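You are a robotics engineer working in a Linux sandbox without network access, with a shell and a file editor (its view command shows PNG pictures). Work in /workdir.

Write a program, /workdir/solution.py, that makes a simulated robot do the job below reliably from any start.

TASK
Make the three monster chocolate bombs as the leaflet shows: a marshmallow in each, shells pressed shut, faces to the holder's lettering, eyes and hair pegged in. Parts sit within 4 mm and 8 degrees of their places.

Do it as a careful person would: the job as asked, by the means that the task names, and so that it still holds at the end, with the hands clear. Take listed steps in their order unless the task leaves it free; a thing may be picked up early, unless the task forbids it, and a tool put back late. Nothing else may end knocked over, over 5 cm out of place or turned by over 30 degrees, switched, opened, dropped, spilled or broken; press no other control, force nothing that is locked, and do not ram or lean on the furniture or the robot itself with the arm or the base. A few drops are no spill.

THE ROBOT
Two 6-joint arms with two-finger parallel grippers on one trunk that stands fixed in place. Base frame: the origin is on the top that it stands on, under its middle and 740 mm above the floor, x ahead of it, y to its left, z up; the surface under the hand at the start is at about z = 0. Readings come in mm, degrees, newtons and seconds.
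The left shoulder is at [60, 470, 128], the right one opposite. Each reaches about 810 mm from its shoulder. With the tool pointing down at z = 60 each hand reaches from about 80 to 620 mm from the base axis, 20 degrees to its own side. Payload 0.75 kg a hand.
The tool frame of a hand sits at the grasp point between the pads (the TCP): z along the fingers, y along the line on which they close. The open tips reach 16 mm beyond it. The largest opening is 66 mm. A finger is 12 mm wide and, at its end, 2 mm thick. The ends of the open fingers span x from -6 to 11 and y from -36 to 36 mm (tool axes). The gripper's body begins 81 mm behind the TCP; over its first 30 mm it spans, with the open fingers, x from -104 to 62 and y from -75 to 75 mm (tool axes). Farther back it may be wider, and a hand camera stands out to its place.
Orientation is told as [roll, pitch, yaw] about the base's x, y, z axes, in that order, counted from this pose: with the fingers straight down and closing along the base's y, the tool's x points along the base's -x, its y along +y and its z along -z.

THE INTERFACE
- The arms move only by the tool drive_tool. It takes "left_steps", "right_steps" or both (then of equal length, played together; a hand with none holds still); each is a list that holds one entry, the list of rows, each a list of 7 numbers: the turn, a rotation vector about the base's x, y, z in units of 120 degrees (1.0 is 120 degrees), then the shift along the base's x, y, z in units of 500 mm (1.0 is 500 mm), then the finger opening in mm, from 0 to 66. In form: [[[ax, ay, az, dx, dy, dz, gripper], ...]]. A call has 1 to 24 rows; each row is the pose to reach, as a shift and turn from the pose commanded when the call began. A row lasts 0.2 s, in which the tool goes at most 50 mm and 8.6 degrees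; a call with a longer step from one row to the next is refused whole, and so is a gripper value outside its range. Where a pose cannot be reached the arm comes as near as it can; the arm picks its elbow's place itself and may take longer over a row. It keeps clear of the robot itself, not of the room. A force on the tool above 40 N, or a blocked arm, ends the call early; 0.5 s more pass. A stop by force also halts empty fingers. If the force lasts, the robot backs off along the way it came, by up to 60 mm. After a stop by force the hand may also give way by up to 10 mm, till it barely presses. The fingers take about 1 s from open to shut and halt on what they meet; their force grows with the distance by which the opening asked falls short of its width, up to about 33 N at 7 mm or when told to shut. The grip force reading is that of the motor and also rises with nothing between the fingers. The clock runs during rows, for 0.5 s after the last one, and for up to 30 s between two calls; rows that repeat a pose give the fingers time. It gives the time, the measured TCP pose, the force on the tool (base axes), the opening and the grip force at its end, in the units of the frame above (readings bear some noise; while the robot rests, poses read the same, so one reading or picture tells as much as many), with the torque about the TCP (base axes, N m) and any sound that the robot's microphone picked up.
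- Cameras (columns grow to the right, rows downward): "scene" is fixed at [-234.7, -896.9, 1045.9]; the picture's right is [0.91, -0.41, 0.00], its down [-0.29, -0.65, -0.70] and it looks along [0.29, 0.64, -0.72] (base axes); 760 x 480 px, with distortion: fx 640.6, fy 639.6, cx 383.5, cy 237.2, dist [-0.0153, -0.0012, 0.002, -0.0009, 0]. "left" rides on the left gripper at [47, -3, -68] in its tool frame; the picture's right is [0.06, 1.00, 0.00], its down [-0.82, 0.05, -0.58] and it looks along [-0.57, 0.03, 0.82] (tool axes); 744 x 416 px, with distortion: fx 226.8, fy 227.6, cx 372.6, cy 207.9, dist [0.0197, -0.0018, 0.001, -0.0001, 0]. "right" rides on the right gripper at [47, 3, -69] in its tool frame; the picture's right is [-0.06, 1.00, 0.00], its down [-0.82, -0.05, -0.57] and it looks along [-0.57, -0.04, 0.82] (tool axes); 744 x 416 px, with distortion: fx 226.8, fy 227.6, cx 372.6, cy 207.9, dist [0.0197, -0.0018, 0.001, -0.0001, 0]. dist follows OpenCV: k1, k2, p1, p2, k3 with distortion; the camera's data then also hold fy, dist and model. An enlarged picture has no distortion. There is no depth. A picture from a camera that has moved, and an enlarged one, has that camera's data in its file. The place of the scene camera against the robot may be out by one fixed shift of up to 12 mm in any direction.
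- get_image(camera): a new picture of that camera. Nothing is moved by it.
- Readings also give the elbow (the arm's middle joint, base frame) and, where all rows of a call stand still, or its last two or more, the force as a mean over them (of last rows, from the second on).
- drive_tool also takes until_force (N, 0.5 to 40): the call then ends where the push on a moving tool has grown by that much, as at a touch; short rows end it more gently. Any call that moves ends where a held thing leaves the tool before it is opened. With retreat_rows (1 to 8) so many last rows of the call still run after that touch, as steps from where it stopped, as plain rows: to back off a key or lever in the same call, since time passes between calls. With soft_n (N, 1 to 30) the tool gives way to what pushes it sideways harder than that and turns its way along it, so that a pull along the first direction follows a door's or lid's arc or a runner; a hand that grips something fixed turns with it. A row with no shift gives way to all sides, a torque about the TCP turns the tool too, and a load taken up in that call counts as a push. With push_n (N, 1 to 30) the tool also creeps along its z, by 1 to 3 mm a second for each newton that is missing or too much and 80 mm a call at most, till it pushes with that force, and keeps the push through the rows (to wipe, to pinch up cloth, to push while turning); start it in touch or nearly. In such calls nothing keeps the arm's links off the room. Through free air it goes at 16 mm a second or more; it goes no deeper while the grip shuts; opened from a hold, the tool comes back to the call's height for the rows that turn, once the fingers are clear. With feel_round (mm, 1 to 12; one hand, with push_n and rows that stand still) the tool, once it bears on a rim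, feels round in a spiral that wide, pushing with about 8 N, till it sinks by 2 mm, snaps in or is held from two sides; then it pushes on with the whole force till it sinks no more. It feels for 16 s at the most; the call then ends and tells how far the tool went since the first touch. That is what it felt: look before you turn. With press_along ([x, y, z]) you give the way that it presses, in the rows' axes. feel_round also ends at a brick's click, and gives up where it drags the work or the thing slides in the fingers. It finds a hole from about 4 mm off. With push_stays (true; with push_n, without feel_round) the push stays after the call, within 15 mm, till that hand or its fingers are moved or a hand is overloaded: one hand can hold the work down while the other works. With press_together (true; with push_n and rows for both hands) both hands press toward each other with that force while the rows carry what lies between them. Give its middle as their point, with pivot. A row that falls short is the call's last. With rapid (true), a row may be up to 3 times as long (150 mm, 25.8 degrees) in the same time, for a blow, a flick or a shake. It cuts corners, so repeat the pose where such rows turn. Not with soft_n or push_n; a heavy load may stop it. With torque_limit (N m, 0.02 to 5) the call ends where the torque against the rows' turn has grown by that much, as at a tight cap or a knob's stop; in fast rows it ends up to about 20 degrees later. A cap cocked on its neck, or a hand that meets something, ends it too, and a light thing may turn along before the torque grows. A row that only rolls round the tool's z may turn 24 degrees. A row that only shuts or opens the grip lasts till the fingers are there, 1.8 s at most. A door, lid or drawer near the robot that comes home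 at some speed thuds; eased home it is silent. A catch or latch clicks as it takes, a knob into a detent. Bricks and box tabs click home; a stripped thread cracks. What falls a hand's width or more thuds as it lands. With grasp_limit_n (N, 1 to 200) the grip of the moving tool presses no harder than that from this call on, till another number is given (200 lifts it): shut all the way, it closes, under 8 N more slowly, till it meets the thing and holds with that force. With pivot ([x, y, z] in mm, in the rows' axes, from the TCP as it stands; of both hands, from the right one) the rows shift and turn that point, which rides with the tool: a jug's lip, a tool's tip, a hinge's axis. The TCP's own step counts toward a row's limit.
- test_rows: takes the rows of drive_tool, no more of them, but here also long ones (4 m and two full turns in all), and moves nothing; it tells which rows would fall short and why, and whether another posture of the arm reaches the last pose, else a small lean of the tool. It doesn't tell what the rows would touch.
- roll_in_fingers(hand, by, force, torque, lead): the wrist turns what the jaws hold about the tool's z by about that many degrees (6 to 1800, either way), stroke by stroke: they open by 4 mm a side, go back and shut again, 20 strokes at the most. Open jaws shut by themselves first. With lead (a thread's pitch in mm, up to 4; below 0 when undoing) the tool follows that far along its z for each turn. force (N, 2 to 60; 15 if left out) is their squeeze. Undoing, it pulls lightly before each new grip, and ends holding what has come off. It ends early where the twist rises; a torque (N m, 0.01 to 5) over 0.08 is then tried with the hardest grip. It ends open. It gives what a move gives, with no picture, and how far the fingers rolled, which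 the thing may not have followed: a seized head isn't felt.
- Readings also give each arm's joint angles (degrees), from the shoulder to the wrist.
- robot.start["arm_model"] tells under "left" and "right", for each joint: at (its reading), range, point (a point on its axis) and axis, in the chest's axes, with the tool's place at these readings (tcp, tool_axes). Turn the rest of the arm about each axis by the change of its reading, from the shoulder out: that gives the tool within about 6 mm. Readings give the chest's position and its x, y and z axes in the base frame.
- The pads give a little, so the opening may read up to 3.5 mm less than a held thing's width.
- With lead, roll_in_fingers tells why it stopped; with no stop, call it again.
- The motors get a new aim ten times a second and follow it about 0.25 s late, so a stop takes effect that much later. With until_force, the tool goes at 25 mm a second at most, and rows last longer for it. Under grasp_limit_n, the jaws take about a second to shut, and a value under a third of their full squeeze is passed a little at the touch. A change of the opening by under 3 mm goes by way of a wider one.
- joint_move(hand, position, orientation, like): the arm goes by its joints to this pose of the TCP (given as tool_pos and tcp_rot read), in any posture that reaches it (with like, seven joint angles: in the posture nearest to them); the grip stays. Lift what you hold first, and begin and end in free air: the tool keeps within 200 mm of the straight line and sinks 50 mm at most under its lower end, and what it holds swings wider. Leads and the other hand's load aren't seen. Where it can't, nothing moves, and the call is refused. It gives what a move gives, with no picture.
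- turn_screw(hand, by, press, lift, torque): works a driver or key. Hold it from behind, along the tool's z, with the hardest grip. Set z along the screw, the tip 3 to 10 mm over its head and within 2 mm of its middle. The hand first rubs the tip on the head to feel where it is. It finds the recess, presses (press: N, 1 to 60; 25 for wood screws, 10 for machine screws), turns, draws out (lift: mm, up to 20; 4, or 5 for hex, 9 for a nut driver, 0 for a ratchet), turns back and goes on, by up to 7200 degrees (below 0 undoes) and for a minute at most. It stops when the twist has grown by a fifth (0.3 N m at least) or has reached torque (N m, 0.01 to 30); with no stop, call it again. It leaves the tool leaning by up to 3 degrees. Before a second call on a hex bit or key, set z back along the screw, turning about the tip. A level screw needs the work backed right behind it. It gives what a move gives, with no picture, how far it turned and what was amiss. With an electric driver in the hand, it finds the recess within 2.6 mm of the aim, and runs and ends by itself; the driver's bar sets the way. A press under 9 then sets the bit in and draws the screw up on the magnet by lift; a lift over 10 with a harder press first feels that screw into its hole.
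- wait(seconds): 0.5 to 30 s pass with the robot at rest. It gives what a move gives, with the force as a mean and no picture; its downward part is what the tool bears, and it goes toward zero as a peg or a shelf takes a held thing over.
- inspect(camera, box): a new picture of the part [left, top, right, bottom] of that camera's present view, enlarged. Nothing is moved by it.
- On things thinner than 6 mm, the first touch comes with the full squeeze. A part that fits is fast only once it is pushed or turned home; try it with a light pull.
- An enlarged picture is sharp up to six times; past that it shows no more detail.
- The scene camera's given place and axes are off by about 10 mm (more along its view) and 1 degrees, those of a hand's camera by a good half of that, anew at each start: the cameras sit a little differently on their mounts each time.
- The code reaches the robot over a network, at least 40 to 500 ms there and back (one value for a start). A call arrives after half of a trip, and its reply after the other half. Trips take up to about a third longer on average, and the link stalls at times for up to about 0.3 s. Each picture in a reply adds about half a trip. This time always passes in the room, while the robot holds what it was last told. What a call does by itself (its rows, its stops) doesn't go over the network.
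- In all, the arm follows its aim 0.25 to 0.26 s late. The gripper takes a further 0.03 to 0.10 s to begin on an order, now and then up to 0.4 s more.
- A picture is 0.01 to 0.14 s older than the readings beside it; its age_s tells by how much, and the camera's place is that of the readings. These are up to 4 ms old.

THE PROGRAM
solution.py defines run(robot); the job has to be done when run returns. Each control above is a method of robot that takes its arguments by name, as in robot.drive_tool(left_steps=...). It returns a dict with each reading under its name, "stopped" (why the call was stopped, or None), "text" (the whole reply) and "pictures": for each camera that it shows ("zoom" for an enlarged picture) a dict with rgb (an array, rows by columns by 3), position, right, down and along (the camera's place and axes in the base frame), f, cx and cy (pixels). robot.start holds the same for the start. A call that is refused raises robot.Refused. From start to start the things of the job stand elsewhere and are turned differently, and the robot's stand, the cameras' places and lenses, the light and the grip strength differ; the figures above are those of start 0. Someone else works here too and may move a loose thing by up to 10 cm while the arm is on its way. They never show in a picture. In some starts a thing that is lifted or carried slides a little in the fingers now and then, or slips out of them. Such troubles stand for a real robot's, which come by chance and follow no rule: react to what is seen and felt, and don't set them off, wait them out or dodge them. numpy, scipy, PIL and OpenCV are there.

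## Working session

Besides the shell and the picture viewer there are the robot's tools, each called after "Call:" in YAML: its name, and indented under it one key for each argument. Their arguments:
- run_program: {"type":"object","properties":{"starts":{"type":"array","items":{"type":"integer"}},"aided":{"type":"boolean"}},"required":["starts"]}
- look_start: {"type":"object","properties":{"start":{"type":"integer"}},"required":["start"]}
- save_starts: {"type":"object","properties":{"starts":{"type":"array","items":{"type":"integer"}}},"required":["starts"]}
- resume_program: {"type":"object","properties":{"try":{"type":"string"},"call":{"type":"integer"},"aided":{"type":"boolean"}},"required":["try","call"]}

Start 0 reads:
clock: 0.0
left_tool_pos: [286.2, 38.4, 259.5]
left_tcp_rot: [1.1, 0.7, -0.3]
left_contact_force: [-0.4, 1.6, -1.2]
left_ft_torque: [0.01, -0.01, 0.02]
left_finger_gap: 66.1
left_gripper_force: 0.0
left_joint angles: [62.3, 33.1, 0.0, 34.9, 0.1, 113.4, 61.9]
left_elbow: [158.5, 280.2, 346.8]
right_tool_pos: [363.8, -204.7, 224.3]
right_tcp_rot: [-0.8, 0.9, 0.3]
right_contact_force: [0.1, 0.1, 0.4]
right_ft_torque: [0.04, -0.01, -0.02]
right_finger_gap: 65.7
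right_gripper_force: 0.1
right_joint angles: [41.1, 9.4, 0.0, 78.7, 0.0, 93.2, 40.8]
right_elbow: [141.8, -397.9, 411.7]
chest position: [0.0, -0.2, 128.1]
chest axes: [[1.0, 0.0, 0.0], [0.0, 1.0, 0.0], [0.0, 0.0, 1.0]]
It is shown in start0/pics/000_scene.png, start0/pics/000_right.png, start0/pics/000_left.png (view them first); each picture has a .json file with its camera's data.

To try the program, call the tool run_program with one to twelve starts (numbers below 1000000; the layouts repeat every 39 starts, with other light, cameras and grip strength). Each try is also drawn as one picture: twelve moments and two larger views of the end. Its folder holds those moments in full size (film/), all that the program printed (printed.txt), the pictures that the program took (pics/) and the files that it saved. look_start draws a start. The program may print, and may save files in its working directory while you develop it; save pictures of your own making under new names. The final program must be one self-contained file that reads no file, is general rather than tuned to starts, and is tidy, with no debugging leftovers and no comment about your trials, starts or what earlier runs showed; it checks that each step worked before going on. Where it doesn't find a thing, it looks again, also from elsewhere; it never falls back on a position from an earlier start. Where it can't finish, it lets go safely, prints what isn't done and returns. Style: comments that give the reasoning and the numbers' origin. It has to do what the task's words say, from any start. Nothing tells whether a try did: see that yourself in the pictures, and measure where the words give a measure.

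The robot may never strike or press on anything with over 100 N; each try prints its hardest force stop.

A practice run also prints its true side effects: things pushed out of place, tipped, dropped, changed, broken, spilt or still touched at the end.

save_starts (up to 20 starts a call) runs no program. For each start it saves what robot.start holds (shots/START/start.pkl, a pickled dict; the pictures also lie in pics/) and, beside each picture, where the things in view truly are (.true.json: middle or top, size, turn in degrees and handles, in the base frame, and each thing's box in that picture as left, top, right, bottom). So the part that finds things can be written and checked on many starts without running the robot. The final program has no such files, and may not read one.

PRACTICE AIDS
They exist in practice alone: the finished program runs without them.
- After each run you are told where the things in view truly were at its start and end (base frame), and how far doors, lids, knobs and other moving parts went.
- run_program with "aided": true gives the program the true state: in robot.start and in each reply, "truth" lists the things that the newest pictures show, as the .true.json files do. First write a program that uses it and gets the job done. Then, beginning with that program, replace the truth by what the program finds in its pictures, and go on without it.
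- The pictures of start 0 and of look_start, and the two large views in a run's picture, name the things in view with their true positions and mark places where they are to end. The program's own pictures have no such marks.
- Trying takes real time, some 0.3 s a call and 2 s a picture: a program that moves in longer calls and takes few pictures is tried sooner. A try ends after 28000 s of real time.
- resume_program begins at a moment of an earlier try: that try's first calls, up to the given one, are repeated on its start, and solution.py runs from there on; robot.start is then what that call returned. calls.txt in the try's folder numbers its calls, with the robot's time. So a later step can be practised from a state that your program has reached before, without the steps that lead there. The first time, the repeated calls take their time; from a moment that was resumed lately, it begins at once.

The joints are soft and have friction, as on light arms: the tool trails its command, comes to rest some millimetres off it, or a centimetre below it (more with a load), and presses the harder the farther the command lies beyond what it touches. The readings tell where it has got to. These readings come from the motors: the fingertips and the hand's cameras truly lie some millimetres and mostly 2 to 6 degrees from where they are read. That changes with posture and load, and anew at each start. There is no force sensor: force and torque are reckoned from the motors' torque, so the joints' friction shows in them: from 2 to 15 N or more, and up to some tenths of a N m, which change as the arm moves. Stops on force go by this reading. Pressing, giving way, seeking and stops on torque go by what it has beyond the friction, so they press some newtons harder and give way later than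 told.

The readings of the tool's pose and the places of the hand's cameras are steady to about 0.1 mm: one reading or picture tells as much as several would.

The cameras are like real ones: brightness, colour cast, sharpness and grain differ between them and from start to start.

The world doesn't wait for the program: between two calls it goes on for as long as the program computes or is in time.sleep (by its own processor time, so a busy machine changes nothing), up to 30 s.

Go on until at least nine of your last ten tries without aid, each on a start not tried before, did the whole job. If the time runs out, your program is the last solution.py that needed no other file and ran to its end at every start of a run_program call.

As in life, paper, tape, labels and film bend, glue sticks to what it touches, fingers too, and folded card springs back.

```bash
cd /workdir; ls -laR . | head -60; cat start0/pics/*.json; nproc; free -g; python3 -V; pip list 2>/dev/null
```

```text
.:
total 16
drwxr-xr-x  4 agent agent 4096 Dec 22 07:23 .
drwxr-xr-x 22 root  root  4096 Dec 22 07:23 ..
drwxr-xr-x  2 agent agent 4096 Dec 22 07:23 pics
drwxr-xr-x  3 agent agent 4096 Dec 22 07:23 start0

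./pics:
total 8
drwxr-xr-x 2 agent agent 4096 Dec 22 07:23 .
drwxr-xr-x 4 agent agent 4096 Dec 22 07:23 ..

./start0:
total 12
drwxr-xr-x 3 agent agent 4096 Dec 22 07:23 .
drwxr-xr-x 4 agent agent 4096 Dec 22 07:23 ..
drwxr-xr-x 2 agent agent 4096 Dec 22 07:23 pics

./start0/pics:
total 1204
drwxr-xr-x 2 agent agent   4096 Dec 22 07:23 .
drwxr-xr-x 3 agent agent   4096 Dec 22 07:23 ..
-rw-r--r-- 1 agent agent    271 Jan  1  1970 000_left.json
-rw-r--r-- 1 agent agent 377906 Jan  1  1970 000_left.png
-rw-r--r-- 1 agent agent    276 Jan  1  1970 000_right.json
-rw-r--r-- 1 agent agent 358468 Jan  1  1970 000_right.png
-rw-r--r-- 1 agent agent    277 Jan  1  1970 000_scene.json
-rw-r--r-- 1 agent agent 468696 Jan  1  1970 000_scene.png
{"position": [240.4, 34.3, 328.2], "right": [-0.0533, 0.9984, 0.0212], "down": [0.823, 0.0318, 0.5671], "along": [0.5655, 0.0477, -0.8234], "f": 226.8, "cx": 372.6, "cy": 207.9, "fy": 227.6, "dist": [0.0197, -0.0018, 0.001, -0.0001, 0], "model": "radial", "age_s": 0.045}{"position": [318.0, -200.4, 293.4], "right": [0.0553, 0.9984, -0.0155], "down": [0.8257, -0.0369, 0.5628], "along": [0.5612, -0.0439, -0.8265], "f": 226.8, "cx": 372.6, "cy": 207.9, "fy": 227.6, "dist": [0.0197, -0.0018, 0.001, -0.0001, 0], "model": "radial", "age_s": 0.039}{"position": [-234.7, -896.9, 1045.9], "right": [0.9114, -0.4115, 0.0], "down": [-0.2949, -0.6533, -0.6973], "along": [0.2869, 0.6356, -0.7168], "f": 640.6, "cx": 383.5, "cy": 237.2, "fy": 639.6, "dist": [-0.0153, -0.0012, 0.002, -0.0009, 0], "model": "radial", "age_s": 0.074}2
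               total        used        free      shared  buff/cache   available
Mem:               3           0           3           0           0           3
Swap:              0           0           0
Python 3.13.15
```

View /workdir/start0/pics/000_scene.png

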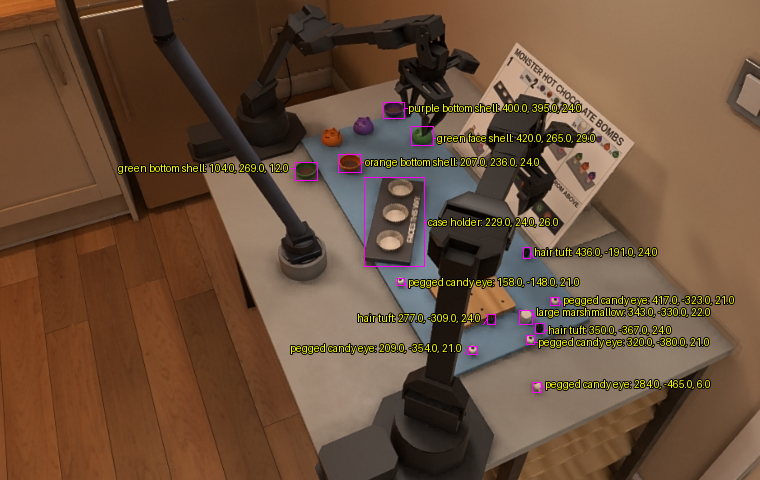

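View /workdir/start0/pics/000_right.png

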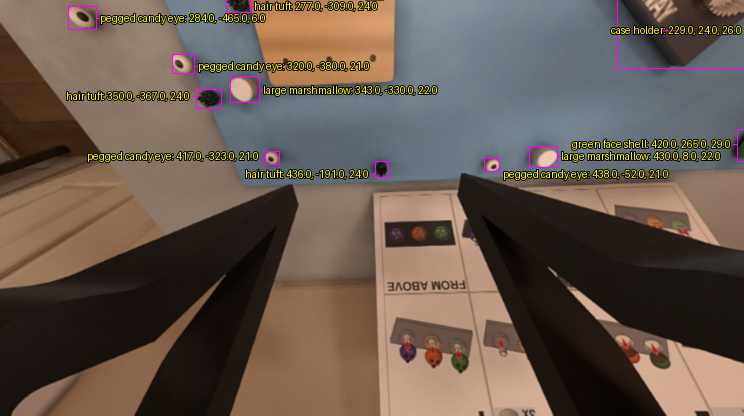

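View /workdir/start0/pics/000_left.png

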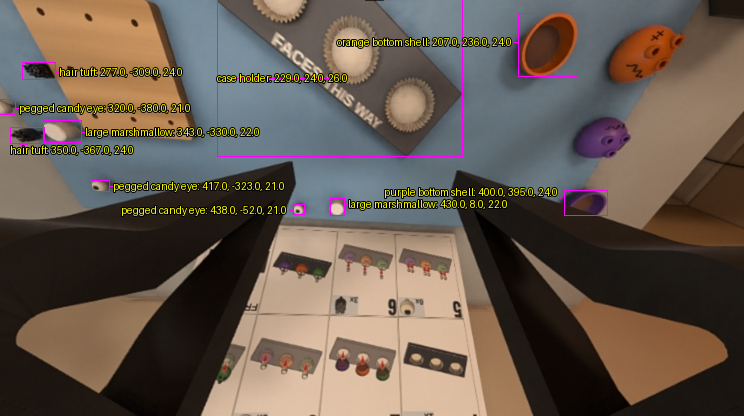

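Call:
save_starts:
  starts: [0,1,2,3,4,5,6,7,8,9,10,11,12,13,14,15,16,17,18,19]

```text
shots/0: start.pkl, pics/000_scene.true.json, pics/000_right.true.json, pics/000_left.true.json
shots/1: start.pkl, pics/000_scene.true.json, pics/000_right.true.json, pics/000_left.true.json
shots/2: start.pkl, pics/000_scene.true.json, pics/000_right.true.json, pics/000_left.true.json
shots/3: start.pkl, pics/000_scene.true.json, pics/000_right.true.json, pics/000_left.true.json
shots/4: start.pkl, pics/000_scene.true.json, pics/000_right.true.json, pics/000_left.true.json
shots/5: start.pkl, pics/000_scene.true.json, pics/000_right.true.json, pics/000_left.true.json
shots/6: start.pkl, pics/000_scene.true.json, pics/000_right.true.json, pics/000_left.true.json
shots/7: start.pkl, pics/000_scene.true.json, pics/000_right.true.json, pics/000_left.true.json
shots/8: start.pkl, pics/000_scene.true.json, pics/000_right.true.json, pics/000_left.true.json
shots/9: start.pkl, pics/000_scene.true.json, pics/000_right.true.json, pics/000_left.true.json
shots/10: start.pkl, pics/000_scene.true.json, pics/000_right.true.json, pics/000_left.true.json
shots/11: start.pkl, pics/000_scene.true.json, pics/000_right.true.json, pics/000_left.true.json
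shots/12: start.pkl, pics/000_scene.true.json, pics/000_right.true.json, pics/000_left.true.json
shots/13: start.pkl, pics/000_scene.true.json, pics/000_right.true.json, pics/000_left.true.json
shots/14: start.pkl, pics/000_scene.true.json, pics/000_right.true.json, pics/000_left.true.json
shots/15: start.pkl, pics/000_scene.true.json, pics/000_right.true.json, pics/000_left.true.json
shots/16: start.pkl, pics/000_scene.true.json, pics/000_right.true.json, pics/000_left.true.json
shots/17: start.pkl, pics/000_scene.true.json, pics/000_right.true.json, pics/000_left.true.json
shots/18: start.pkl, pics/000_scene.true.json, pics/000_right.true.json, pics/000_left.true.json
shots/19: start.pkl, pics/000_scene.true.json, pics/000_right.true.json, pics/000_left.true.json
```

Call:
look_start:
  start: 1

```text
clock: 0.0
left_tool_pos: [302.6, 183.1, 285.4]
left_tcp_rot: [0.8, 0.8, -0.2]
left_contact_force: [-0.6, -0.3, 1.0]
left_ft_torque: [-0.02, 0.0, 0.0]
left_finger_gap: 66.2
left_gripper_force: 0.0
left_joint angles: [49.7, 5.3, 0.0, 72.5, 0.1, 103.5, 49.4]
left_elbow: [117.2, 404.8, 419.1]
right_tool_pos: [330.6, -120.8, 223.2]
right_tcp_rot: [-1.0, 0.8, 0.5]
right_contact_force: [-1.1, -0.3, -0.2]
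right_ft_torque: [-0.01, -0.02, 0.0]
right_finger_gap: 66.0
right_gripper_force: 0.1
right_joint angles: [52.2, 17.5, 0.0, 67.3, 0.0, 96.4, 51.7]
right_elbow: [149.9, -353.6, 393.6]
chest position: [0.2, 0.0, 128.1]
chest axes: [[1.0, 0.0004, 0.0], [-0.0004, 1.0, 0.0], [0.0, 0.0, 1.0]]
pictures: runs/002_start1/pics/000_scene.png, runs/002_start1/pics/000_right.png, runs/002_start1/pics/000_left.png
```

```bash
cd /workdir; ls shots/0 shots/0/pics runs/*; cat shots/0/pics/000_scene.true.json; echo; cat shots/0/pics/000_left.true.json; echo; cat shots/0/pics/000_right.true.json; python3 -c "
import pickle
d=pickle.load(open('shots/0/start.pkl','rb'))
for k,v in d.items():
    if k=='pictures':
        for c,p in v.items(): print(c,{kk:(vv if kk!='rgb' else vv.shape) for kk,vv in p.items()})
    else: print(k,v)
"; python3 -c "
import cv2,scipy,numpy,PIL;print(cv2.__version__,scipy.__version__,numpy.__version__,PIL.__version__)"; python3 -c "import matplotlib"; python3 -c "import torch"; python3 -c "import sklearn"; which gcc g++ cc
```

```text
runs/002_start1:
pics

shots/0:
pics
start.pkl

shots/0/pics:
000_left.json
000_left.png
000_left.true.json
000_right.json
000_right.png
000_right.true.json
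000_scene.json
000_scene.png
000_scene.true.json
{"time_s": 0.0, "things": [{"name": "case holder", "centre": [229.0, 24.0, 26.0], "size": [260.0, 100.0, 28.0], "yaw": 56.0, "tilt": 0, "foot_top_z": [12.0, 40.0], "box": [364, 177, 424, 266]}, {"name": "green bottom shell", "centre": [104.0, 269.0, 12.0], "size": [55.0, 55.0, 23.0], "yaw": 124.0, "tilt": 0, "foot_top_z": [0.0, 23.0], "box": [295, 162, 317, 180]}, {"name": "large marshmallow", "centre": [430.0, 8.0, 22.0], "size": [22.0, 22.0, 20.0], "yaw": 68.0, "tilt": 0, "foot_top_z": [12.0, 32.0]}, {"name": "pegged candy eye", "centre": [438.0, -52.0, 21.0], "size": [15.0, 15.0, 18.0], "yaw": -71.0, "tilt": 0, "foot_top_z": [12.0, 30.0]}, {"name": "pegged candy eye", "centre": [417.0, -323.0, 21.0], "size": [15.0, 15.0, 18.0], "yaw": -25.0, "tilt": 0, "foot_top_z": [12.0, 30.0], "box": [550, 297, 559, 305]}, {"name": "hair tuft", "centre": [436.0, -191.0, 24.0], "size": [15.0, 15.0, 23.0], "yaw": 165.0, "tilt": 0, "foot_top_z": [12.0, 35.0], "box": [523, 247, 530, 258]}, {"name": "orange bottom shell", "centre": [207.0, 236.0, 24.0], "size": [55.0, 55.0, 23.0], "yaw": -179.0, "tilt": 0, "foot_top_z": [12.0, 35.0], "box": [338, 154, 361, 172]}, {"name": "pegged candy eye", "centre": [284.0, -465.0, 6.0], "size": [15.0, 15.0, 18.0], "yaw": 28.0, "tilt": 52, "foot_top_z": [-7.0, 20.0], "box": [532, 382, 541, 392]}, {"name": "pegged candy eye", "centre": [209.0, -354.0, 21.0], "size": [15.0, 15.0, 18.0], "yaw": -117.0, "tilt": 0, "foot_top_z": [12.0, 30.0], "box": [468, 346, 477, 354]}, {"name": "hair tuft", "centre": [277.0, -309.0, 24.0], "size": [15.0, 15.0, 23.0], "yaw": 57.0, "tilt": 0, "foot_top_z": [12.0, 35.0], "box": [487, 314, 495, 324]}, {"name": "purple bottom shell", "centre": [400.0, 395.0, 24.0], "size": [55.0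, 55.0, 23.0], "yaw": 53.0, "tilt": 0, "foot_top_z": [12.0, 35.0], "box": [383, 102, 404, 118]}, {"name": "large marshmallow", "centre": [343.0, -330.0, 22.0], "size": [22.0, 22.0, 20.0], "yaw": -158.0, "tilt": 0, "foot_top_z": [12.0, 32.0], "box": [519, 310, 532, 324]}, {"name": "pegged candy eye", "centre": [320.0, -380.0, 21.0], "size": [15.0, 15.0, 18.0], "yaw": 92.0, "tilt": 0, "foot_top_z": [12.0, 30.0], "box": [526, 335, 534, 344]}, {"name": "pegged candy eye", "centre": [158.0, -148.0, 21.0], "size": [15.0, 15.0, 18.0], "yaw": 177.0, "tilt": 0, "foot_top_z": [12.0, 30.0], "box": [397, 278, 404, 285]}, {"name": "hair tuft", "centre": [350.0, -367.0, 24.0], "size": [15.0, 15.0, 23.0], "yaw": -159.0, "tilt": 0, "foot_top_z": [12.0, 35.0], "box": [535, 323, 544, 333]}, {"name": "green face shell", "centre": [420.0, 265.0, 29.0], "size": [55.0, 55.0, 34.0], "yaw": 88.0, "tilt": 0, "foot_top_z": [12.0, 46.0], "box": [411, 126, 433, 145]}]}
{"time_s": 0.0, "things": [{"name": "case holder", "centre": [229.0, 24.0, 26.0], "size": [260.0, 100.0, 28.0], "yaw": 56.0, "tilt": 0, "foot_top_z": [12.0, 40.0], "box": [217, -1, 462, 156]}, {"name": "green bottom shell", "centre": [104.0, 269.0, 12.0], "size": [55.0, 55.0, 23.0], "yaw": 124.0, "tilt": 0, "foot_top_z": [0.0, 23.0]}, {"name": "large marshmallow", "centre": [430.0, 8.0, 22.0], "size": [22.0, 22.0, 20.0], "yaw": 68.0, "tilt": 0, "foot_top_z": [12.0, 32.0], "box": [330, 198, 344, 215]}, {"name": "pegged candy eye", "centre": [438.0, -52.0, 21.0], "size": [15.0, 15.0, 18.0], "yaw": -71.0, "tilt": 0, "foot_top_z": [12.0, 30.0], "box": [293, 204, 304, 214]}, {"name": "pegged candy eye", "centre": [417.0, -323.0, 21.0], "size": [15.0, 15.0, 18.0], "yaw": -25.0, "tilt": 0, "foot_top_z": [12.0, 30.0], "box": [91, 180, 109, 191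]}, {"name": "hair tuft", "centre": [436.0, -191.0, 24.0], "size": [15.0, 15.0, 23.0], "yaw": 165.0, "tilt": 0, "foot_top_z": [12.0, 35.0]}, {"name": "orange bottom shell", "centre": [207.0, 236.0, 24.0], "size": [55.0, 55.0, 23.0], "yaw": -179.0, "tilt": 0, "foot_top_z": [12.0, 35.0], "box": [518, 13, 577, 76]}, {"name": "pegged candy eye", "centre": [284.0, -465.0, 6.0], "size": [15.0, 15.0, 18.0], "yaw": 28.0, "tilt": 52, "foot_top_z": [-7.0, 20.0]}, {"name": "pegged candy eye", "centre": [209.0, -354.0, 21.0], "size": [15.0, 15.0, 18.0], "yaw": -117.0, "tilt": 0, "foot_top_z": [12.0, 30.0]}, {"name": "hair tuft", "centre": [277.0, -309.0, 24.0], "size": [15.0, 15.0, 23.0], "yaw": 57.0, "tilt": 0, "foot_top_z": [12.0, 35.0], "box": [22, 62, 55, 79]}, {"name": "purple bottom shell", "centre": [400.0, 395.0, 24.0], "size": [55.0, 55.0, 23.0], "yaw": 53.0, "tilt": 0, "foot_top_z": [12.0, 35.0], "box": [564, 190, 607, 215]}, {"name": "large marshmallow", "centre": [343.0, -330.0, 22.0], "size": [22.0, 22.0, 20.0], "yaw": -158.0, "tilt": 0, "foot_top_z": [12.0, 32.0], "box": [43, 120, 81, 142]}, {"name": "pegged candy eye", "centre": [320.0, -380.0, 21.0], "size": [15.0, 15.0, 18.0], "yaw": 92.0, "tilt": 0, "foot_top_z": [12.0, 30.0], "box": [-8, 99, 15, 114]}, {"name": "pegged candy eye", "centre": [158.0, -148.0, 21.0], "size": [15.0, 15.0, 18.0], "yaw": 177.0, "tilt": 0, "foot_top_z": [12.0, 30.0]}, {"name": "hair tuft", "centre": [350.0, -367.0, 24.0], "size": [15.0, 15.0, 23.0], "yaw": -159.0, "tilt": 0, "foot_top_z": [12.0, 35.0], "box": [10, 127, 44, 143]}, {"name": "green face shell", "centre": [420.0, 265.0, 29.0], "size": [55.0, 55.0, 34.0], "yaw": 88.0, "tilt": 0, "foot_top_z": [12.0, 46.0]}]}
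{"time_s": 0.0, "things": [{"name": "case holder", "centre": [229.0, 24.0, 26.0], "size": [260.0, 100.0, 28.0], "yaw": 56.0, "tilt": 0, "foot_top_z": [12.0, 40.0], "box": [617, -6, 754, 68]}, {"name": "green bottom shell", "centre": [104.0, 269.0, 12.0], "size": [55.0, 55.0, 23.0], "yaw": 124.0, "tilt": 0, "foot_top_z": [0.0, 23.0]}, {"name": "large marshmallow", "centre": [430.0, 8.0, 22.0], "size": [22.0, 22.0, 20.0], "yaw": 68.0, "tilt": 0, "foot_top_z": [12.0, 32.0], "box": [529, 146, 557, 167]}, {"name": "pegged candy eye", "centre": [438.0, -52.0, 21.0], "size": [15.0, 15.0, 18.0], "yaw": -71.0, "tilt": 0, "foot_top_z": [12.0, 30.0], "box": [484, 158, 499, 171]}, {"name": "pegged candy eye", "centre": [417.0, -323.0, 21.0], "size": [15.0, 15.0, 18.0], "yaw": -25.0, "tilt": 0, "foot_top_z": [12.0, 30.0], "box": [265, 151, 279, 164]}, {"name": "hair tuft", "centre": [436.0, -191.0, 24.0], "size": [15.0, 15.0, 23.0], "yaw": 165.0, "tilt": 0, "foot_top_z": [12.0, 35.0], "box": [375, 161, 388, 177]}, {"name": "orange bottom shell", "centre": [207.0, 236.0, 24.0], "size": [55.0, 55.0, 23.0], "yaw": -179.0, "tilt": 0, "foot_top_z": [12.0, 35.0]}, {"name": "pegged candy eye", "centre": [284.0, -465.0, 6.0], "size": [15.0, 15.0, 18.0], "yaw": 28.0, "tilt": 52, "foot_top_z": [-7.0, 20.0], "box": [68, 6, 96, 29]}, {"name": "pegged candy eye", "centre": [209.0, -354.0, 21.0], "size": [15.0, 15.0, 18.0], "yaw": -117.0, "tilt": 0, "foot_top_z": [12.0, 30.0]}, {"name": "hair tuft", "centre": [277.0, -309.0, 24.0], "size": [15.0, 15.0, 23.0], "yaw": 57.0, "tilt": 0, "foot_top_z": [12.0, 35.0], "box": [226, -1, 250, 12]}, {"name": "purple bottom shell", "centre": [400.0, 395.0, 24.0], "size": [55.0, 55.0, 23.0], "yaw": 53.0, "tilt": 0, "foot_top_z": [12.0, 35.0]}, {"name": "large marshmallow",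 "centre": [343.0, -330.0, 22.0], "size": [22.0, 22.0, 20.0], "yaw": -158.0, "tilt": 0, "foot_top_z": [12.0, 32.0], "box": [230, 76, 259, 102]}, {"name": "pegged candy eye", "centre": [320.0, -380.0, 21.0], "size": [15.0, 15.0, 18.0], "yaw": 92.0, "tilt": 0, "foot_top_z": [12.0, 30.0], "box": [172, 54, 194, 73]}, {"name": "pegged candy eye", "centre": [158.0, -148.0, 21.0], "size": [15.0, 15.0, 18.0], "yaw": 177.0, "tilt": 0, "foot_top_z": [12.0, 30.0]}, {"name": "hair tuft", "centre": [350.0, -367.0, 24.0], "size": [15.0, 15.0, 23.0], "yaw": -159.0, "tilt": 0, "foot_top_z": [12.0, 35.0], "box": [196, 89, 221, 108]}, {"name": "green face shell", "centre": [420.0, 265.0, 29.0], "size": [55.0, 55.0, 34.0], "yaw": 88.0, "tilt": 0, "foot_top_z": [12.0, 46.0], "box": [737, 129, 752, 161]}]}stopped None
text clock: 0.0
left_tool_pos: [286.2, 38.4, 259.5]
left_tcp_rot: [1.1, 0.7, -0.3]
left_contact_force: [-0.4, 1.6, -1.2]
left_ft_torque: [0.01, -0.01, 0.02]
left_finger_gap: 66.1
left_gripper_force: 0.0
left_joint angles: [62.3, 33.1, 0.0, 34.9, 0.1, 113.4, 61.9]
left_elbow: [158.5, 280.2, 346.8]
right_tool_pos: [363.8, -204.7, 224.3]
right_tcp_rot: [-0.8, 0.9, 0.3]
right_contact_force: [0.1, 0.1, 0.4]
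right_ft_torque: [0.04, -0.01, -0.02]
right_finger_gap: 65.7
right_gripper_force: 0.1
right_joint angles: [41.1, 9.4, 0.0, 78.7, 0.0, 93.2, 40.8]
right_elbow: [141.8, -397.9, 411.7]
chest position: [0.0, -0.2, 128.1]
chest axes: [[1.0, 0.0, 0.0], [0.0, 1.0, 0.0], [0.0, 0.0, 1.0]]
clock 0.0
left_tool_pos [286.2, 38.4, 259.5]
left_tcp_rot [1.1, 0.7, -0.3]
left_contact_force [-0.4, 1.6, -1.2]
left_ft_torque [0.01, -0.01, 0.02]
left_finger_gap 66.1
left_gripper_force 0.0
left_joint angles [62.3, 33.1, 0.0, 34.9, 0.1, 113.4, 61.9]
left_elbow [158.5, 280.2, 346.8]
right_tool_pos [363.8, -204.7, 224.3]
right_tcp_rot [-0.8, 0.9, 0.3]
right_contact_force [0.1, 0.1, 0.4]
right_ft_torque [0.04, -0.01, -0.02]
right_finger_gap 65.7
right_gripper_force 0.1
right_joint angles [41.1, 9.4, 0.0, 78.7, 0.0, 93.2, 40.8]
right_elbow [141.8, -397.9, 411.7]
chest position [0.0, -0.2, 128.1]
chest axes [[1.0, 0.0, 0.0], [0.0, 1.0, 0.0], [0.0, 0.0, 1.0]]
scene {'position': array([-234.7, -896.9, 1045.9]), 'right': array([ 0.9114, -0.4115,  0.    ]), 'down': array([-0.2949, -0.6533, -0.6973]), 'along': array([ 0.2869,  0.6356, -0.7168]), 'f': 640.6, 'cx': 383.5, 'cy': 237.2, 'fy': 639.6, 'dist': array([-0.0153, -0.0012,  0.002 , -0.0009,  0.    ]), 'model': 'radial', 'age_s': 0.074, 'rgb': (480, 760, 3)}
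right {'position': array([ 318. , -200.4,  293.4]), 'right': array([ 0.0553,  0.9984, -0.0155]), 'down': array([ 0.8257, -0.0369,  0.5628]), 'along': array([ 0.5612, -0.0439, -0.8265]), 'f': 226.8, 'cx': 372.6, 'cy': 207.9, 'fy': 227.6, 'dist': array([ 0.0197, -0.0018,  0.001 , -0.0001,  0.    ]), 'model': 'radial', 'age_s': 0.039, 'rgb': (416, 744, 3)}
left {'position': array([240.4,  34.3, 328.2]), 'right': array([-0.0533,  0.9984,  0.0212]), 'down': array([0.823 , 0.0318, 0.5671]), 'along': array([ 0.5655,  0.0477, -0.8234]), 'f': 226.8, 'cx': 372.6, 'cy': 207.9, 'fy': 227.6, 'dist': array([ 0.0197, -0.0018,  0.001 , -0.0001,  0.    ]), 'model': 'radial', 'age_s': 0.045, 'rgb': (416, 744, 3)}
arm_model {'left': {'at': [62.31, 33.12, 0.0, 34.86, 0.09, 113.37, 61.95], 'range': [[-175.0, 175.0], [-104.0, 70.0], [0.0, 0.0], [2.0, 178.0], [-175.0, 175.0], [-105.0, 126.0], [-175.0, 175.0]], 'point': [[60.0, 470.0, -48.0], [60.0, 470.0, 0.0], [60.0, 470.0, 0.0], [159.4, 280.7, 218.8], [245.5, 116.5, 293.8], [288.6, 34.5, 331.3], [287.3, 36.6, 226.5]], 'axis': [[0.0, 0.0, -1.0], [0.8854, 0.4647, 0.0], [0.0, 0.0, 0.0], [0.8854, 0.4647, 0.0], [-0.4308, 0.8208, -0.375], [0.8857, 0.4642, -0.0015], [0.0122, -0.0201, 0.9997]], 'slides': [False, False, False, False, False, False, False], 'tcp': [286.2, 38.5, 131.6], 'tool_axes': [[-0.9999, 0.006, 0.0115], [0.0062, 0.9998, 0.0201], [-0.0114, 0.0201, -0.9997]]}, 'right': {'at': [41.14, 9.45, 0.0, 78.7, 0.01, 93.16, 40.81], 'range': [[-175.0, 175.0], [-104.0, 70.0], [0.0, 0.0], [2.0, 178.0], [-175.0, 175.0], [-105.0, 126.0], [-175.0, 175.0]], 'point': [[60.0, -470.0, -48.0], [60.0, -470.0, 0.0], [60.0, -470.0, 0.0], [141.3, -399.0, 286.2], [291.9, -267.5, 292.7], [367.2, -201.7, 295.9], [365.4, -203.3, 191.2]], 'axis': [[0.0, 0.0, 1.0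], [-0.6578, 0.7532, 0.0], [0.0, 0.0, 0.0], [-0.6578, 0.7532, 0.0], [0.7528, 0.6575, 0.0323], [-0.6579, 0.7531, 0.0001], [-0.0172, -0.0149, -0.9997]], 'slides': [False, False, False, False, False, False, False], 'tcp': [363.8, -204.7, 96.2], 'tool_axes': [[-0.9999, -0.0047, 0.0165], [-0.005, 0.9999, -0.0148], [-0.0164, -0.0149, -0.9998]]}}
4.12.0 1.16.1 2.3.5 12.3.0Traceback (most recent call last):
  File "<string>", line 1, in <module>
    import matplotlib
ModuleNotFoundError: No module named 'matplotlib'
Traceback (most recent call last):
  File "<string>", line 1, in <module>
    import torch
ModuleNotFoundError: No module named 'torch'
Traceback (most recent call last):
  File "<string>", line 1, in <module>
    import sklearn
ModuleNotFoundError: No module named 'sklearn'
which: no gcc in (/usr/local/sbin:/usr/local/bin:/usr/sbin:/usr/bin:/sbin:/bin)
which: no g++ in (/usr/local/sbin:/usr/local/bin:/usr/sbin:/usr/bin:/sbin:/bin)
which: no cc in (/usr/local/sbin:/usr/local/bin:/usr/sbin:/usr/bin:/sbin:/bin)
```

View /workdir/runs/002_start1/pics/000_scene.png

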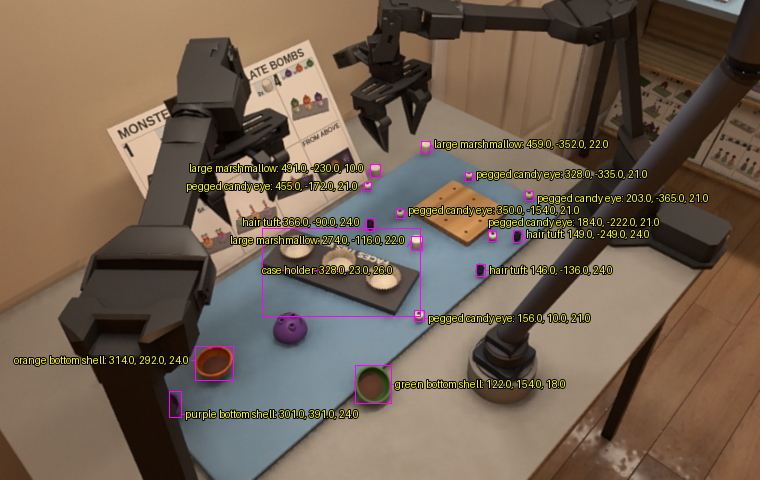

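Call:
save_starts:
  starts: [20,21,22,23,24,25,26,27,28,29,30,31,32,33,34,35,36,37,38]

```text
shots/20: start.pkl, pics/000_scene.true.json, pics/000_right.true.json, pics/000_left.true.json
shots/21: start.pkl, pics/000_scene.true.json, pics/000_right.true.json, pics/000_left.true.json
shots/22: start.pkl, pics/000_scene.true.json, pics/000_right.true.json, pics/000_left.true.json
shots/23: start.pkl, pics/000_scene.true.json, pics/000_right.true.json, pics/000_left.true.json
shots/24: start.pkl, pics/000_scene.true.json, pics/000_right.true.json, pics/000_left.true.json
shots/25: start.pkl, pics/000_scene.true.json, pics/000_right.true.json, pics/000_left.true.json
shots/26: start.pkl, pics/000_scene.true.json, pics/000_right.true.json, pics/000_left.true.json
shots/27: start.pkl, pics/000_scene.true.json, pics/000_right.true.json, pics/000_left.true.json
shots/28: start.pkl, pics/000_scene.true.json, pics/000_right.true.json, pics/000_left.true.json
shots/29: start.pkl, pics/000_scene.true.json, pics/000_right.true.json, pics/000_left.true.json
shots/30: start.pkl, pics/000_scene.true.json, pics/000_right.true.json, pics/000_left.true.json
shots/31: start.pkl, pics/000_scene.true.json, pics/000_right.true.json, pics/000_left.true.json
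shots/32: start.pkl, pics/000_scene.true.json, pics/000_right.true.json, pics/000_left.true.json
shots/33: start.pkl, pics/000_scene.true.json, pics/000_right.true.json, pics/000_left.true.json
shots/34: start.pkl, pics/000_scene.true.json, pics/000_right.true.json, pics/000_left.true.json
shots/35: start.pkl, pics/000_scene.true.json, pics/000_right.true.json, pics/000_left.true.json
shots/36: start.pkl, pics/000_scene.true.json, pics/000_right.true.json, pics/000_left.true.json
shots/37: start.pkl, pics/000_scene.true.json, pics/000_right.true.json, pics/000_left.true.json
shots/38: start.pkl, pics/000_scene.true.json, pics/000_right.true.json, pics/000_left.true.json
```

```bash
cd /workdir; mkdir -p v; cat > sheet.py <<'E'
import sys,cv2,numpy as np
def sheet(paths,out,cols=2,scale=1.0,labels=None):
    ims=[]
    for i,p in enumerate(paths):
        im=cv2.imread(p) if isinstance(p,str) else p
        im=cv2.resize(im,None,fx=scale,fy=scale,interpolation=cv2.INTER_AREA if scale<1 else cv2.INTER_CUBIC)
        lab=labels[i] if labels else (p[-30:] if isinstance(p,str) else str(i))
        cv2.putText(im,str(lab),(4,14),0,0.45,(0,255,255),1)
        ims.append(im)
    h=max(i.shape[0] for i in ims);w=max(i.shape[1] for i in ims)
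    rows=(len(ims)+cols-1)//cols
    S=np.zeros((rows*h,cols*w,3),np.uint8)
    for i,im in enumerate(ims):
        S[i//cols*h:i//cols*h+im.shape[0],i%cols*w:i%cols*w+im.shape[1]]=im
    cv2.imwrite(out,S)
if __name__=='__main__':
    sheet(sys.argv[4:],sys.argv[1],int(sys.argv[2]),float(sys.argv[3]))
E
python3 sheet.py v/s1.png 3 0.85 $(for i in 2 3 4 5 6 7 8 9 10; do echo shots/$i/pics/000_scene.png; done)
```

```text
(no output)
```

View /workdir/v/s1.png

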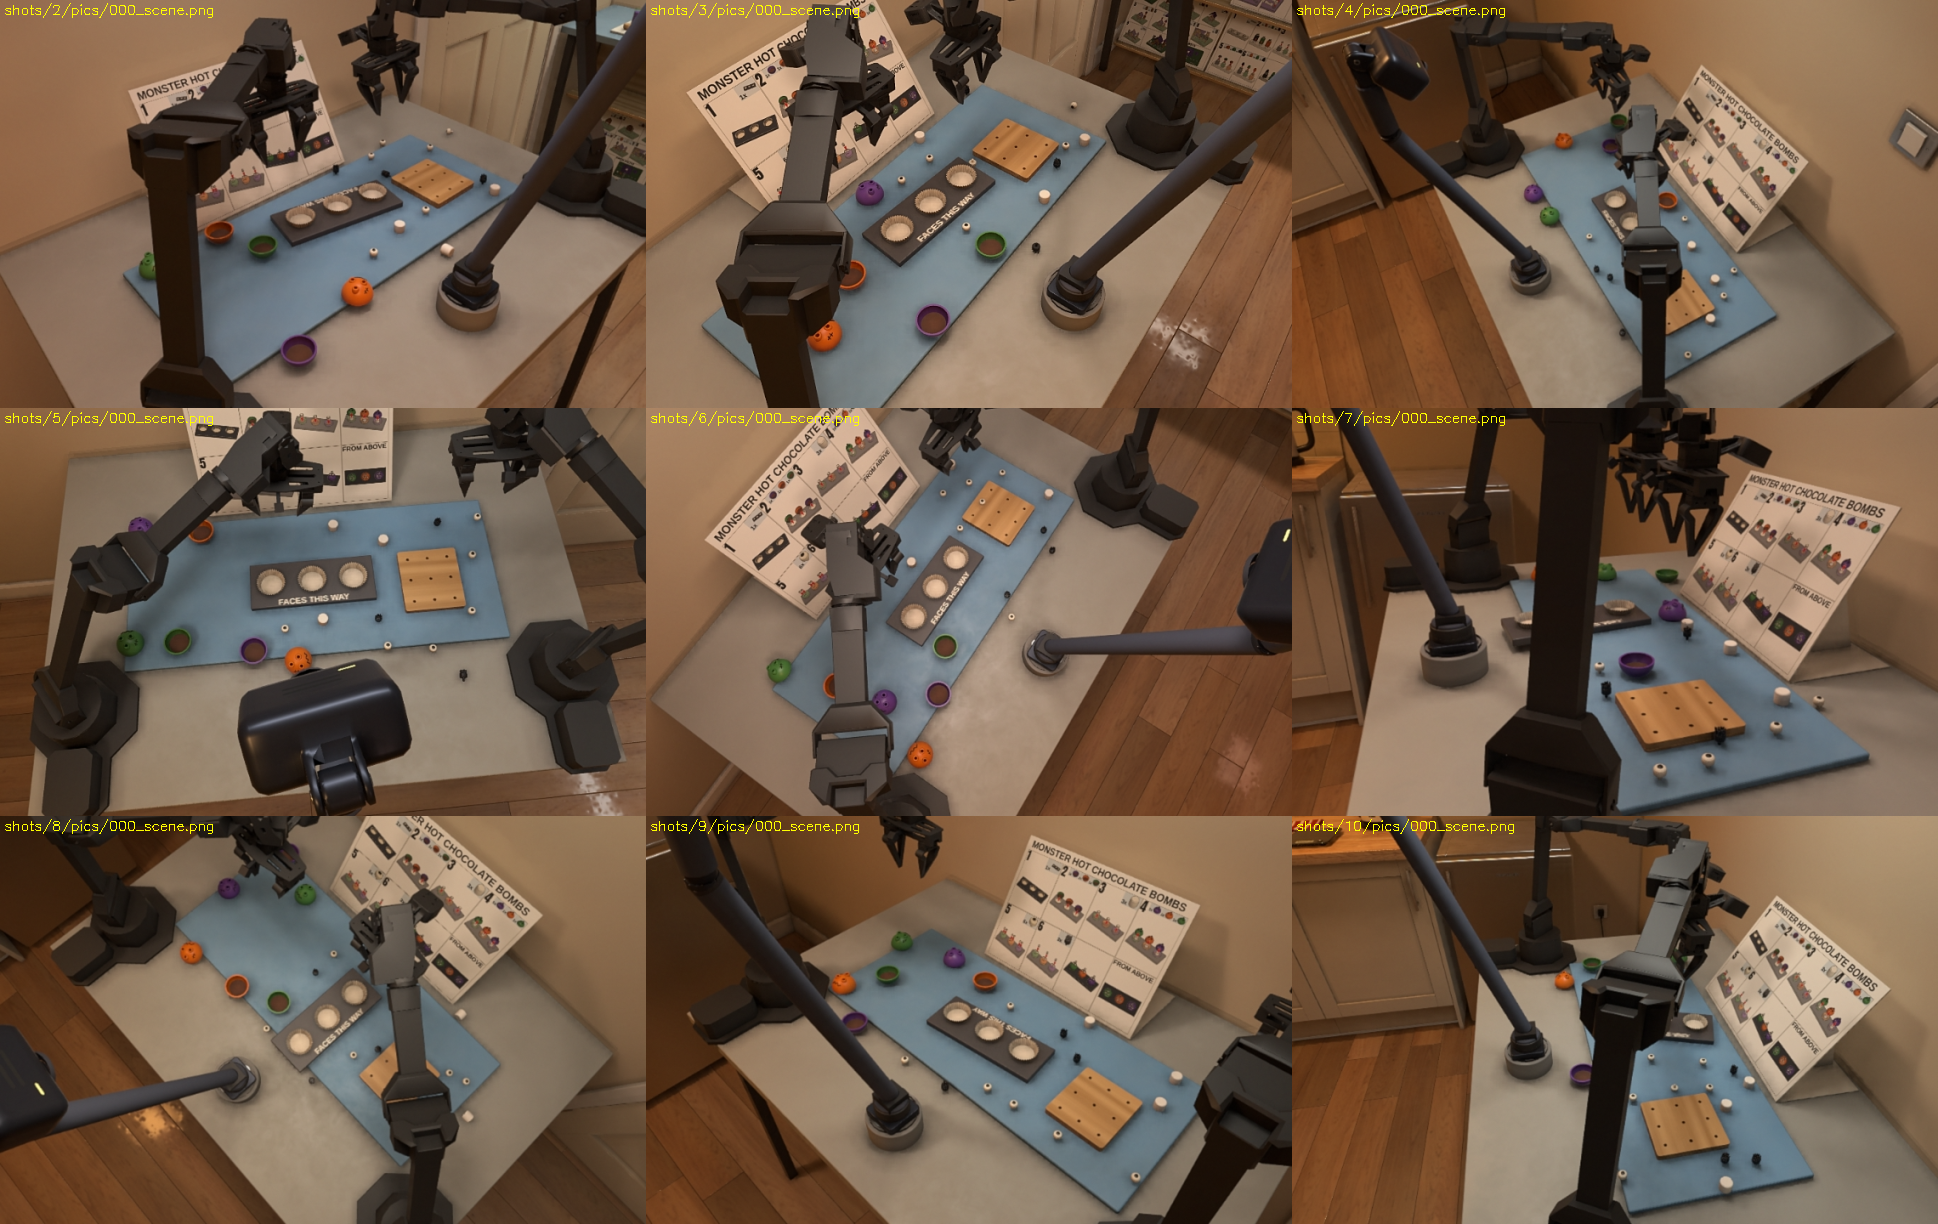

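```bash
cd /workdir; cat > stats.py <<'E'
import json,glob,collections,pickle,numpy as np
allt={}
for s in range(39):
    T={}
    for c in ['scene','left','right']:
        for t in json.load(open(f'shots/{s}/pics/000_{c}.true.json'))['things']:
            T[(t['name'],tuple(t['centre']))]=t
    allt[s]=list(T.values())
by=collections.defaultdict(list)
for s,L in allt.items():
    for t in L: by[t['name']].append((s,t))
for n,L in by.items():
    C=np.array([t['centre'] for s,t in L])
    print(n,len(L),C.min(0),C.max(0),set(tuple(t['size']) for s,t in L), set(k for s,t in L for k in t))
    print('   tilted',[(s,t['centre'],t['tilt']) for s,t in L if t['tilt']>2])
    print('   offmat',sum(t['foot_top_z'][0]<5 for s,t in L))
print([(s,t['centre'][:2],t['yaw']) for s,t in by['case holder']])
for s in range(39):
    d=pickle.load(open(f'shots/{s}/start.pkl','rb'))
    print(s,len(allt[s]),d['pictures']['scene']['position'],d['pictures']['scene']['f'],d['pictures']['left']['f'],d['arm_model']['left']['point'][1],d['chest position'])
E
python3 stats.py
```

```text
case holder 39 [220. -69.  26.] [357. 100.  26.] {(260.0, 100.0, 28.0)} {'box', 'tilt', 'centre', 'foot_top_z', 'size', 'name', 'yaw'}
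   tilted []
   offmat 0
green bottom shell 38 [ 89. -97.  12.] [493. 389.  24.] {(55.0, 55.0, 23.0)} {'box', 'tilt', 'centre', 'foot_top_z', 'size', 'name', 'yaw'}
   tilted [(1, [122.0, 154.0, 18.0], 30), (28, [171.0, 225.0, 17.0], 29)]
   offmat 7
large marshmallow 116 [ 107. -408.   10.] [495.  80.  22.] {(22.0, 22.0, 20.0)} {'box', 'tilt', 'centre', 'foot_top_z', 'size', 'name', 'yaw'}
   tilted [(2, [110.0, -88.0, 11.0], 90), (8, [482.0, -238.0, 11.0], 90), (8, [321.0, -408.0, 11.0], 90), (12, [160.0, -275.0, 11.0], 90), (14, [490.0, -262.0, 11.0], 90), (15, [268.0, -400.0, 11.0], 90), (18, [485.0, -254.0, 11.0], 90), (19, [301.0, -401.0, 11.0], 90), (31, [287.0, -406.0, 11.0], 90), (36, [114.0, -221.0, 11.0], 90)]
   offmat 16
pegged candy eye 231 [  86. -475.    6.] [540. 127.  26.] {(15.0, 15.0, 18.0)} {'box', 'tilt', 'centre', 'foot_top_z', 'size', 'name', 'yaw'}
   tilted [(0, [284.0, -465.0, 6.0], 52), (2, [408.0, -475.0, 8.0], 90), (3, [252.0, -446.0, 7.0], 90), (3, [321.0, -154.0, 21.0], 180), (10, [285.0, -148.0, 21.0], 180), (11, [290.0, -427.0, 7.0], 90), (12, [238.0, -155.0, 21.0], 180), (13, [257.0, -332.0, 21.0], 180), (13, [513.0, -289.0, 9.0], 180), (14, [349.0, -413.0, 7.0], 90), (15, [337.0, -411.0, 9.0], 180), (16, [370.0, -244.0, 21.0], 180), (16, [97.0, -11.0, 9.0], 123), (17, [372.0, -281.0, 21.0], 180), (18, [87.0, -184.0, 9.0], 180), (18, [370.0, -251.0, 21.0], 180), (20, [317.0, -438.0, 9.0], 180), (20, [179.0, -167.0, 21.0], 180), (25, [374.0, -417.0, 9.0], 180), (26, [288.0, -147.0, 21.0], 180), (27, [340.0, -448.0, 7.0], 90), (29, [397.0, -453.0, 7.0], 90), (32, [165.0, 127.0, 7.0], 90), (33, [123.0, -242.0, 7.0], 90), (36, [234.0, -440.0, 7.0], 90), (38, [241.0, -147.0, 21.0], 180)]
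   offmat 38
hair tuft 117 [  62. -416.    7.] [493.  90.  24.] {(15.0, 15.0, 23.0)} {'box', 'tilt', 'centre', 'foot_top_z', 'size', 'name', 'yaw'}
   tilted [(2, [362.0, -187.0, 19.0], 90), (3, [107.0, -58.0, 12.0], 180), (5, [65.0, -272.0, 7.0], 90), (13, [273.0, -416.0, 12.0], 180), (14, [62.0, -72.0, 8.0], 90), (14, [296.0, -323.0, 19.0], 90), (18, [402.0, -260.0, 19.0], 90), (26, [224.0, -156.0, 19.0], 90), (31, [96.0, -288.0, 12.0], 180), (36, [80.0, -4.0, 7.0], 90)]
   offmat 21
orange bottom shell 39 [ 56. -81.  12.] [468. 409.  24.] {(55.0, 55.0, 23.0)} {'box', 'tilt', 'centre', 'foot_top_z', 'size', 'name', 'yaw'}
   tilted [(18, [125.0, 237.0, 18.0], 39), (19, [124.0, 214.0, 18.0], 36), (22, [254.0, 409.0, 18.0], 36)]
   offmat 7
purple bottom shell 38 [  89. -109.   12.] [476. 395.  24.] {(55.0, 55.0, 23.0)} {'box', 'tilt', 'centre', 'foot_top_z', 'size', 'name', 'yaw'}
   tilted [(20, [123.0, 114.0, 18.0], 35), (31, [476.0, 293.0, 18.0], 36)]
   offmat 8
green face shell 6 [277. 100.  29.] [446. 393.  29.] {(55.0, 55.0, 34.0)} {'box', 'tilt', 'centre', 'foot_top_z', 'size', 'name', 'yaw'}
   tilted []
   offmat 0
[(0, [229.0, 24.0], 56.0), (1, [328.0, 23.0], 18.0), (2, [334.0, -12.0], 78.0), (3, [313.0, -13.0], -95.0), (4, [290.0, 8.0], -90.0), (5, [290.0, 8.0], -90.0), (6, [290.0, 8.0], -90.0), (7, [220.0, 100.0], 5.0), (8, [243.0, -33.0], 0.0), (9, [272.0, 20.0], 95.0), (10, [312.0, 59.0], -19.0), (11, [356.0, 3.0], 70.0), (12, [340.0, 8.0], -90.0), (13, [268.0, 23.0], -70.0), (14, [290.0, 8.0], -90.0), (15, [290.0, 8.0], -90.0), (16, [290.0, 8.0], -90.0), (17, [312.0, 16.0], -78.0), (18, [290.0, 8.0], -90.0), (19, [290.0, 8.0], -90.0), (20, [290.0, 8.0], -90.0), (21, [290.0, 8.0], -90.0), (22, [290.0, 8.0], -90.0), (23, [290.0, 8.0], -90.0), (24, [295.0,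 -13.0], 11.0), (25, [290.0, 8.0], -90.0), (26, [290.0, 8.0], -90.0), (27, [290.0, 8.0], -90.0), (28, [340.0, 8.0], -90.0), (29, [302.0, -69.0], -6.0), (30, [290.0, 8.0], -90.0), (31, [290.0, 8.0], -90.0), (32, [340.0, 8.0], -90.0), (33, [290.0, 8.0], -90.0), (34, [290.0, 8.0], -90.0), (35, [290.0, 8.0], -90.0), (36, [357.0, -11.0], 100.0), (37, [240.0, 8.0], -90.0), (38, [240.0, 8.0], -90.0)]
0 16 [-234.7 -896.9 1045.9] 640.6 226.8 [60.0, 470.0, 0.0] [0.0, -0.2, 128.1]
1 16 [-281.3  522.6  805.9] 640.6 226.8 [60.0, 470.0, 0.0] [0.2, 0.0, 128.1]
2 16 [-339.1  591.   686.1] 638.7 226.8 [60.0, 470.0, 0.0] [-0.1, 0.0, 128.0]
3 16 [-149.1  456.9  813.6] 640.6 226.8 [60.0, 470.0, 0.0] [0.1, -0.0, 127.9]
4 16 [-139.1 -694.8 1151.8] 622.4 226.8 [60.0, 470.0, 0.0] [0.0, -0.0, 128.0]
5 16 [-168.5    3.4 1024.1] 619.4 226.8 [60.0, 470.0, 0.0] [0.0, 0.1, 128.0]
6 16 [  31.5  234.8 1023.9] 528.1 226.8 [60.0, 470.0, 0.0] [0.0, 0.0, 128.1]
7 16 [  -4.  -811.6  411.9] 640.6 226.8 [60.0, 470.0, 0.0] [0.1, -0.0, 128.1]
8 16 [  57.8 -199.1 1060.2] 552.7 226.8 [60.0, 470.0, 0.0] [0.0, -0.1, 128.1]
9 16 [-316.8 -470.1  831.1] 629.9 226.8 [60.0, 470.0, 0.0] [-0.0, -0.1, 128.1]
10 16 [  27.2 -730.   684.2] 515.0 226.8 [60.0, 470.0, 0.0] [0.0, 0.1, 127.8]
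11 16 [  48.3 -851.5  486.1] 624.7 226.8 [60.0, 470.0, 0.0] [-0.0, 0.1, 128.0]
12 16 [ 128.8 -866.4  408.2] 640.6 226.8 [60.0, 470.0, 0.0] [0.1, 0.0, 128.0]
13 16 [-328.8  549.3  643.8] 639.6 226.8 [60.0, 470.0, 0.0] [0.0, 0.1, 128.0]
14 16 [-139.6   45.4 1039.4] 640.6 226.8 [60.0, 470.0, 0.0] [0.0, -0.0, 127.8]
15 16 [-349.2  579.   617.6] 640.6 226.8 [60.0, 470.0, 0.0] [0.2, -0.1, 128.0]
16 16 [ -92.7 -416.   943.4] 640.6 226.8 [60.0, 470.0, 0.0] [0.0, 0.0, 128.0]
17 16 [-336.7 -521.1  659. ] 622.0 226.8 [60.0, 470.0, 0.0] [0.1, 0.0, 128.1]
18 16 [-167.8  441.7  940.5] 640.6 226.8 [60.0, 470.0, 0.0] [0.1, -0.1, 128.0]
19 16 [  41.  -277.5 1016.1] 568.2 226.8 [60.0, 470.0, 0.0] [0.1, -0.0, 128.1]
20 16 [-409.5  562.7  410.4] 640.6 226.8 [60.0, 470.0, 0.0] [-0.0, -0.0, 127.9]
21 16 [ -96.8  -11.1 1009.5] 640.6 226.8 [60.0, 470.0, 0.0] [0.1, 0.2, 128.1]
22 16 [  -93.8 -1013.1   916.4] 640.6 226.8 [60.0, 470.0, 0.0] [0.0, -0.1, 128.1]
23 16 [-313.7 -551.4  677.8] 640.6 226.8 [60.0, 470.0, 0.0] [0.0, 0.1, 128.1]
24 16 [-119.5 -904.   996.9] 640.6 226.8 [60.0, 470.0, 0.0] [0.1, 0.2, 128.1]
25 16 [ -40.7 -283.3 1036.5] 640.6 226.8 [60.0, 470.0, 0.0] [0.2, -0.0, 127.8]
26 16 [ -55.8 -358.8  896.3] 566.2 226.8 [60.0, 470.0, 0.0] [-0.1, 0.1, 128.1]
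27 16 [  14.4   -9.6 1098.7] 593.2 226.8 [60.0, 470.0, 0.0] [-0.1, -0.1, 128.0]
28 16 [-344.   597.8  422.7] 620.1 226.8 [60.0, 470.0, 0.0] [-0.0, 0.0, 127.9]
29 16 [-450.  -858.9  926.8] 640.6 226.8 [60.0, 470.0, 0.0] [-0.0, -0.0, 128.1]
30 16 [  21.5 -575.9  861.2] 592.0 226.8 [60.0, 470.0, 0.0] [0.1, -0.1, 128.1]
31 16 [ -32.7   22.8 1051.5] 617.0 226.8 [60.0, 470.0, 0.0] [-0.2, 0.0, 128.0]
32 16 [  7.5 833.1 346.8] 640.6 226.8 [60.0, 470.0, 0.0] [0.1, -0.0, 128.0]
33 16 [-178.7 -421.8  875.9] 529.9 226.8 [60.0, 470.0, 0.0] [0.0, -0.0, 127.9]
34 16 [  48.9  252.3 1028.9] 579.3 226.8 [60.0, 470.0, 0.0] [-0.1, -0.0, 127.9]
35 16 [  36.5 -835.4  422.6] 620.2 226.8 [60.0, 470.0, 0.0] [-0.0, -0.0, 127.9]
36 16 [ -69.2 -251.8 1041.9] 535.9 226.8 [60.0, 470.0, 0.0] [-0.1, -0.1, 127.8]
37 16 [-322.6 -559.3  670.9] 640.6 226.8 [60.0, 470.0, 0.0] [-0.1, 0.0, 127.9]
38 16 [-4.0000e-01  1.8000e+01  1.1044e+03] 569.8 226.8 [60.0, 470.0, 0.0] [0.1, -0.0, 128.0]
```

```bash
cd /workdir; cat > solution.py <<'E'
import numpy as np, cv2
def run(robot):
    p=robot.start['pictures']['scene']
    def proj(X):
        d=np.array(X,float)-p['position']
        return np.array([p['cx']+p['f']*d@p['right']/(d@p['along']),p['cy']+p['f']*d@p['down']/(d@p['along'])])
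    print(robot.start.get('truth'))
    for b in ([400,20,660,260],[410,20,540,140],[520,60,660,180],[400,100,530,220],[490,140,630,260]):
        r=robot.inspect(camera='scene',box=b)
        print(r['text'],{k:(v if k!='rgb' else v.shape) for k,v in r['pictures']['zoom'].items()})
E
```

```text
(no output)
```

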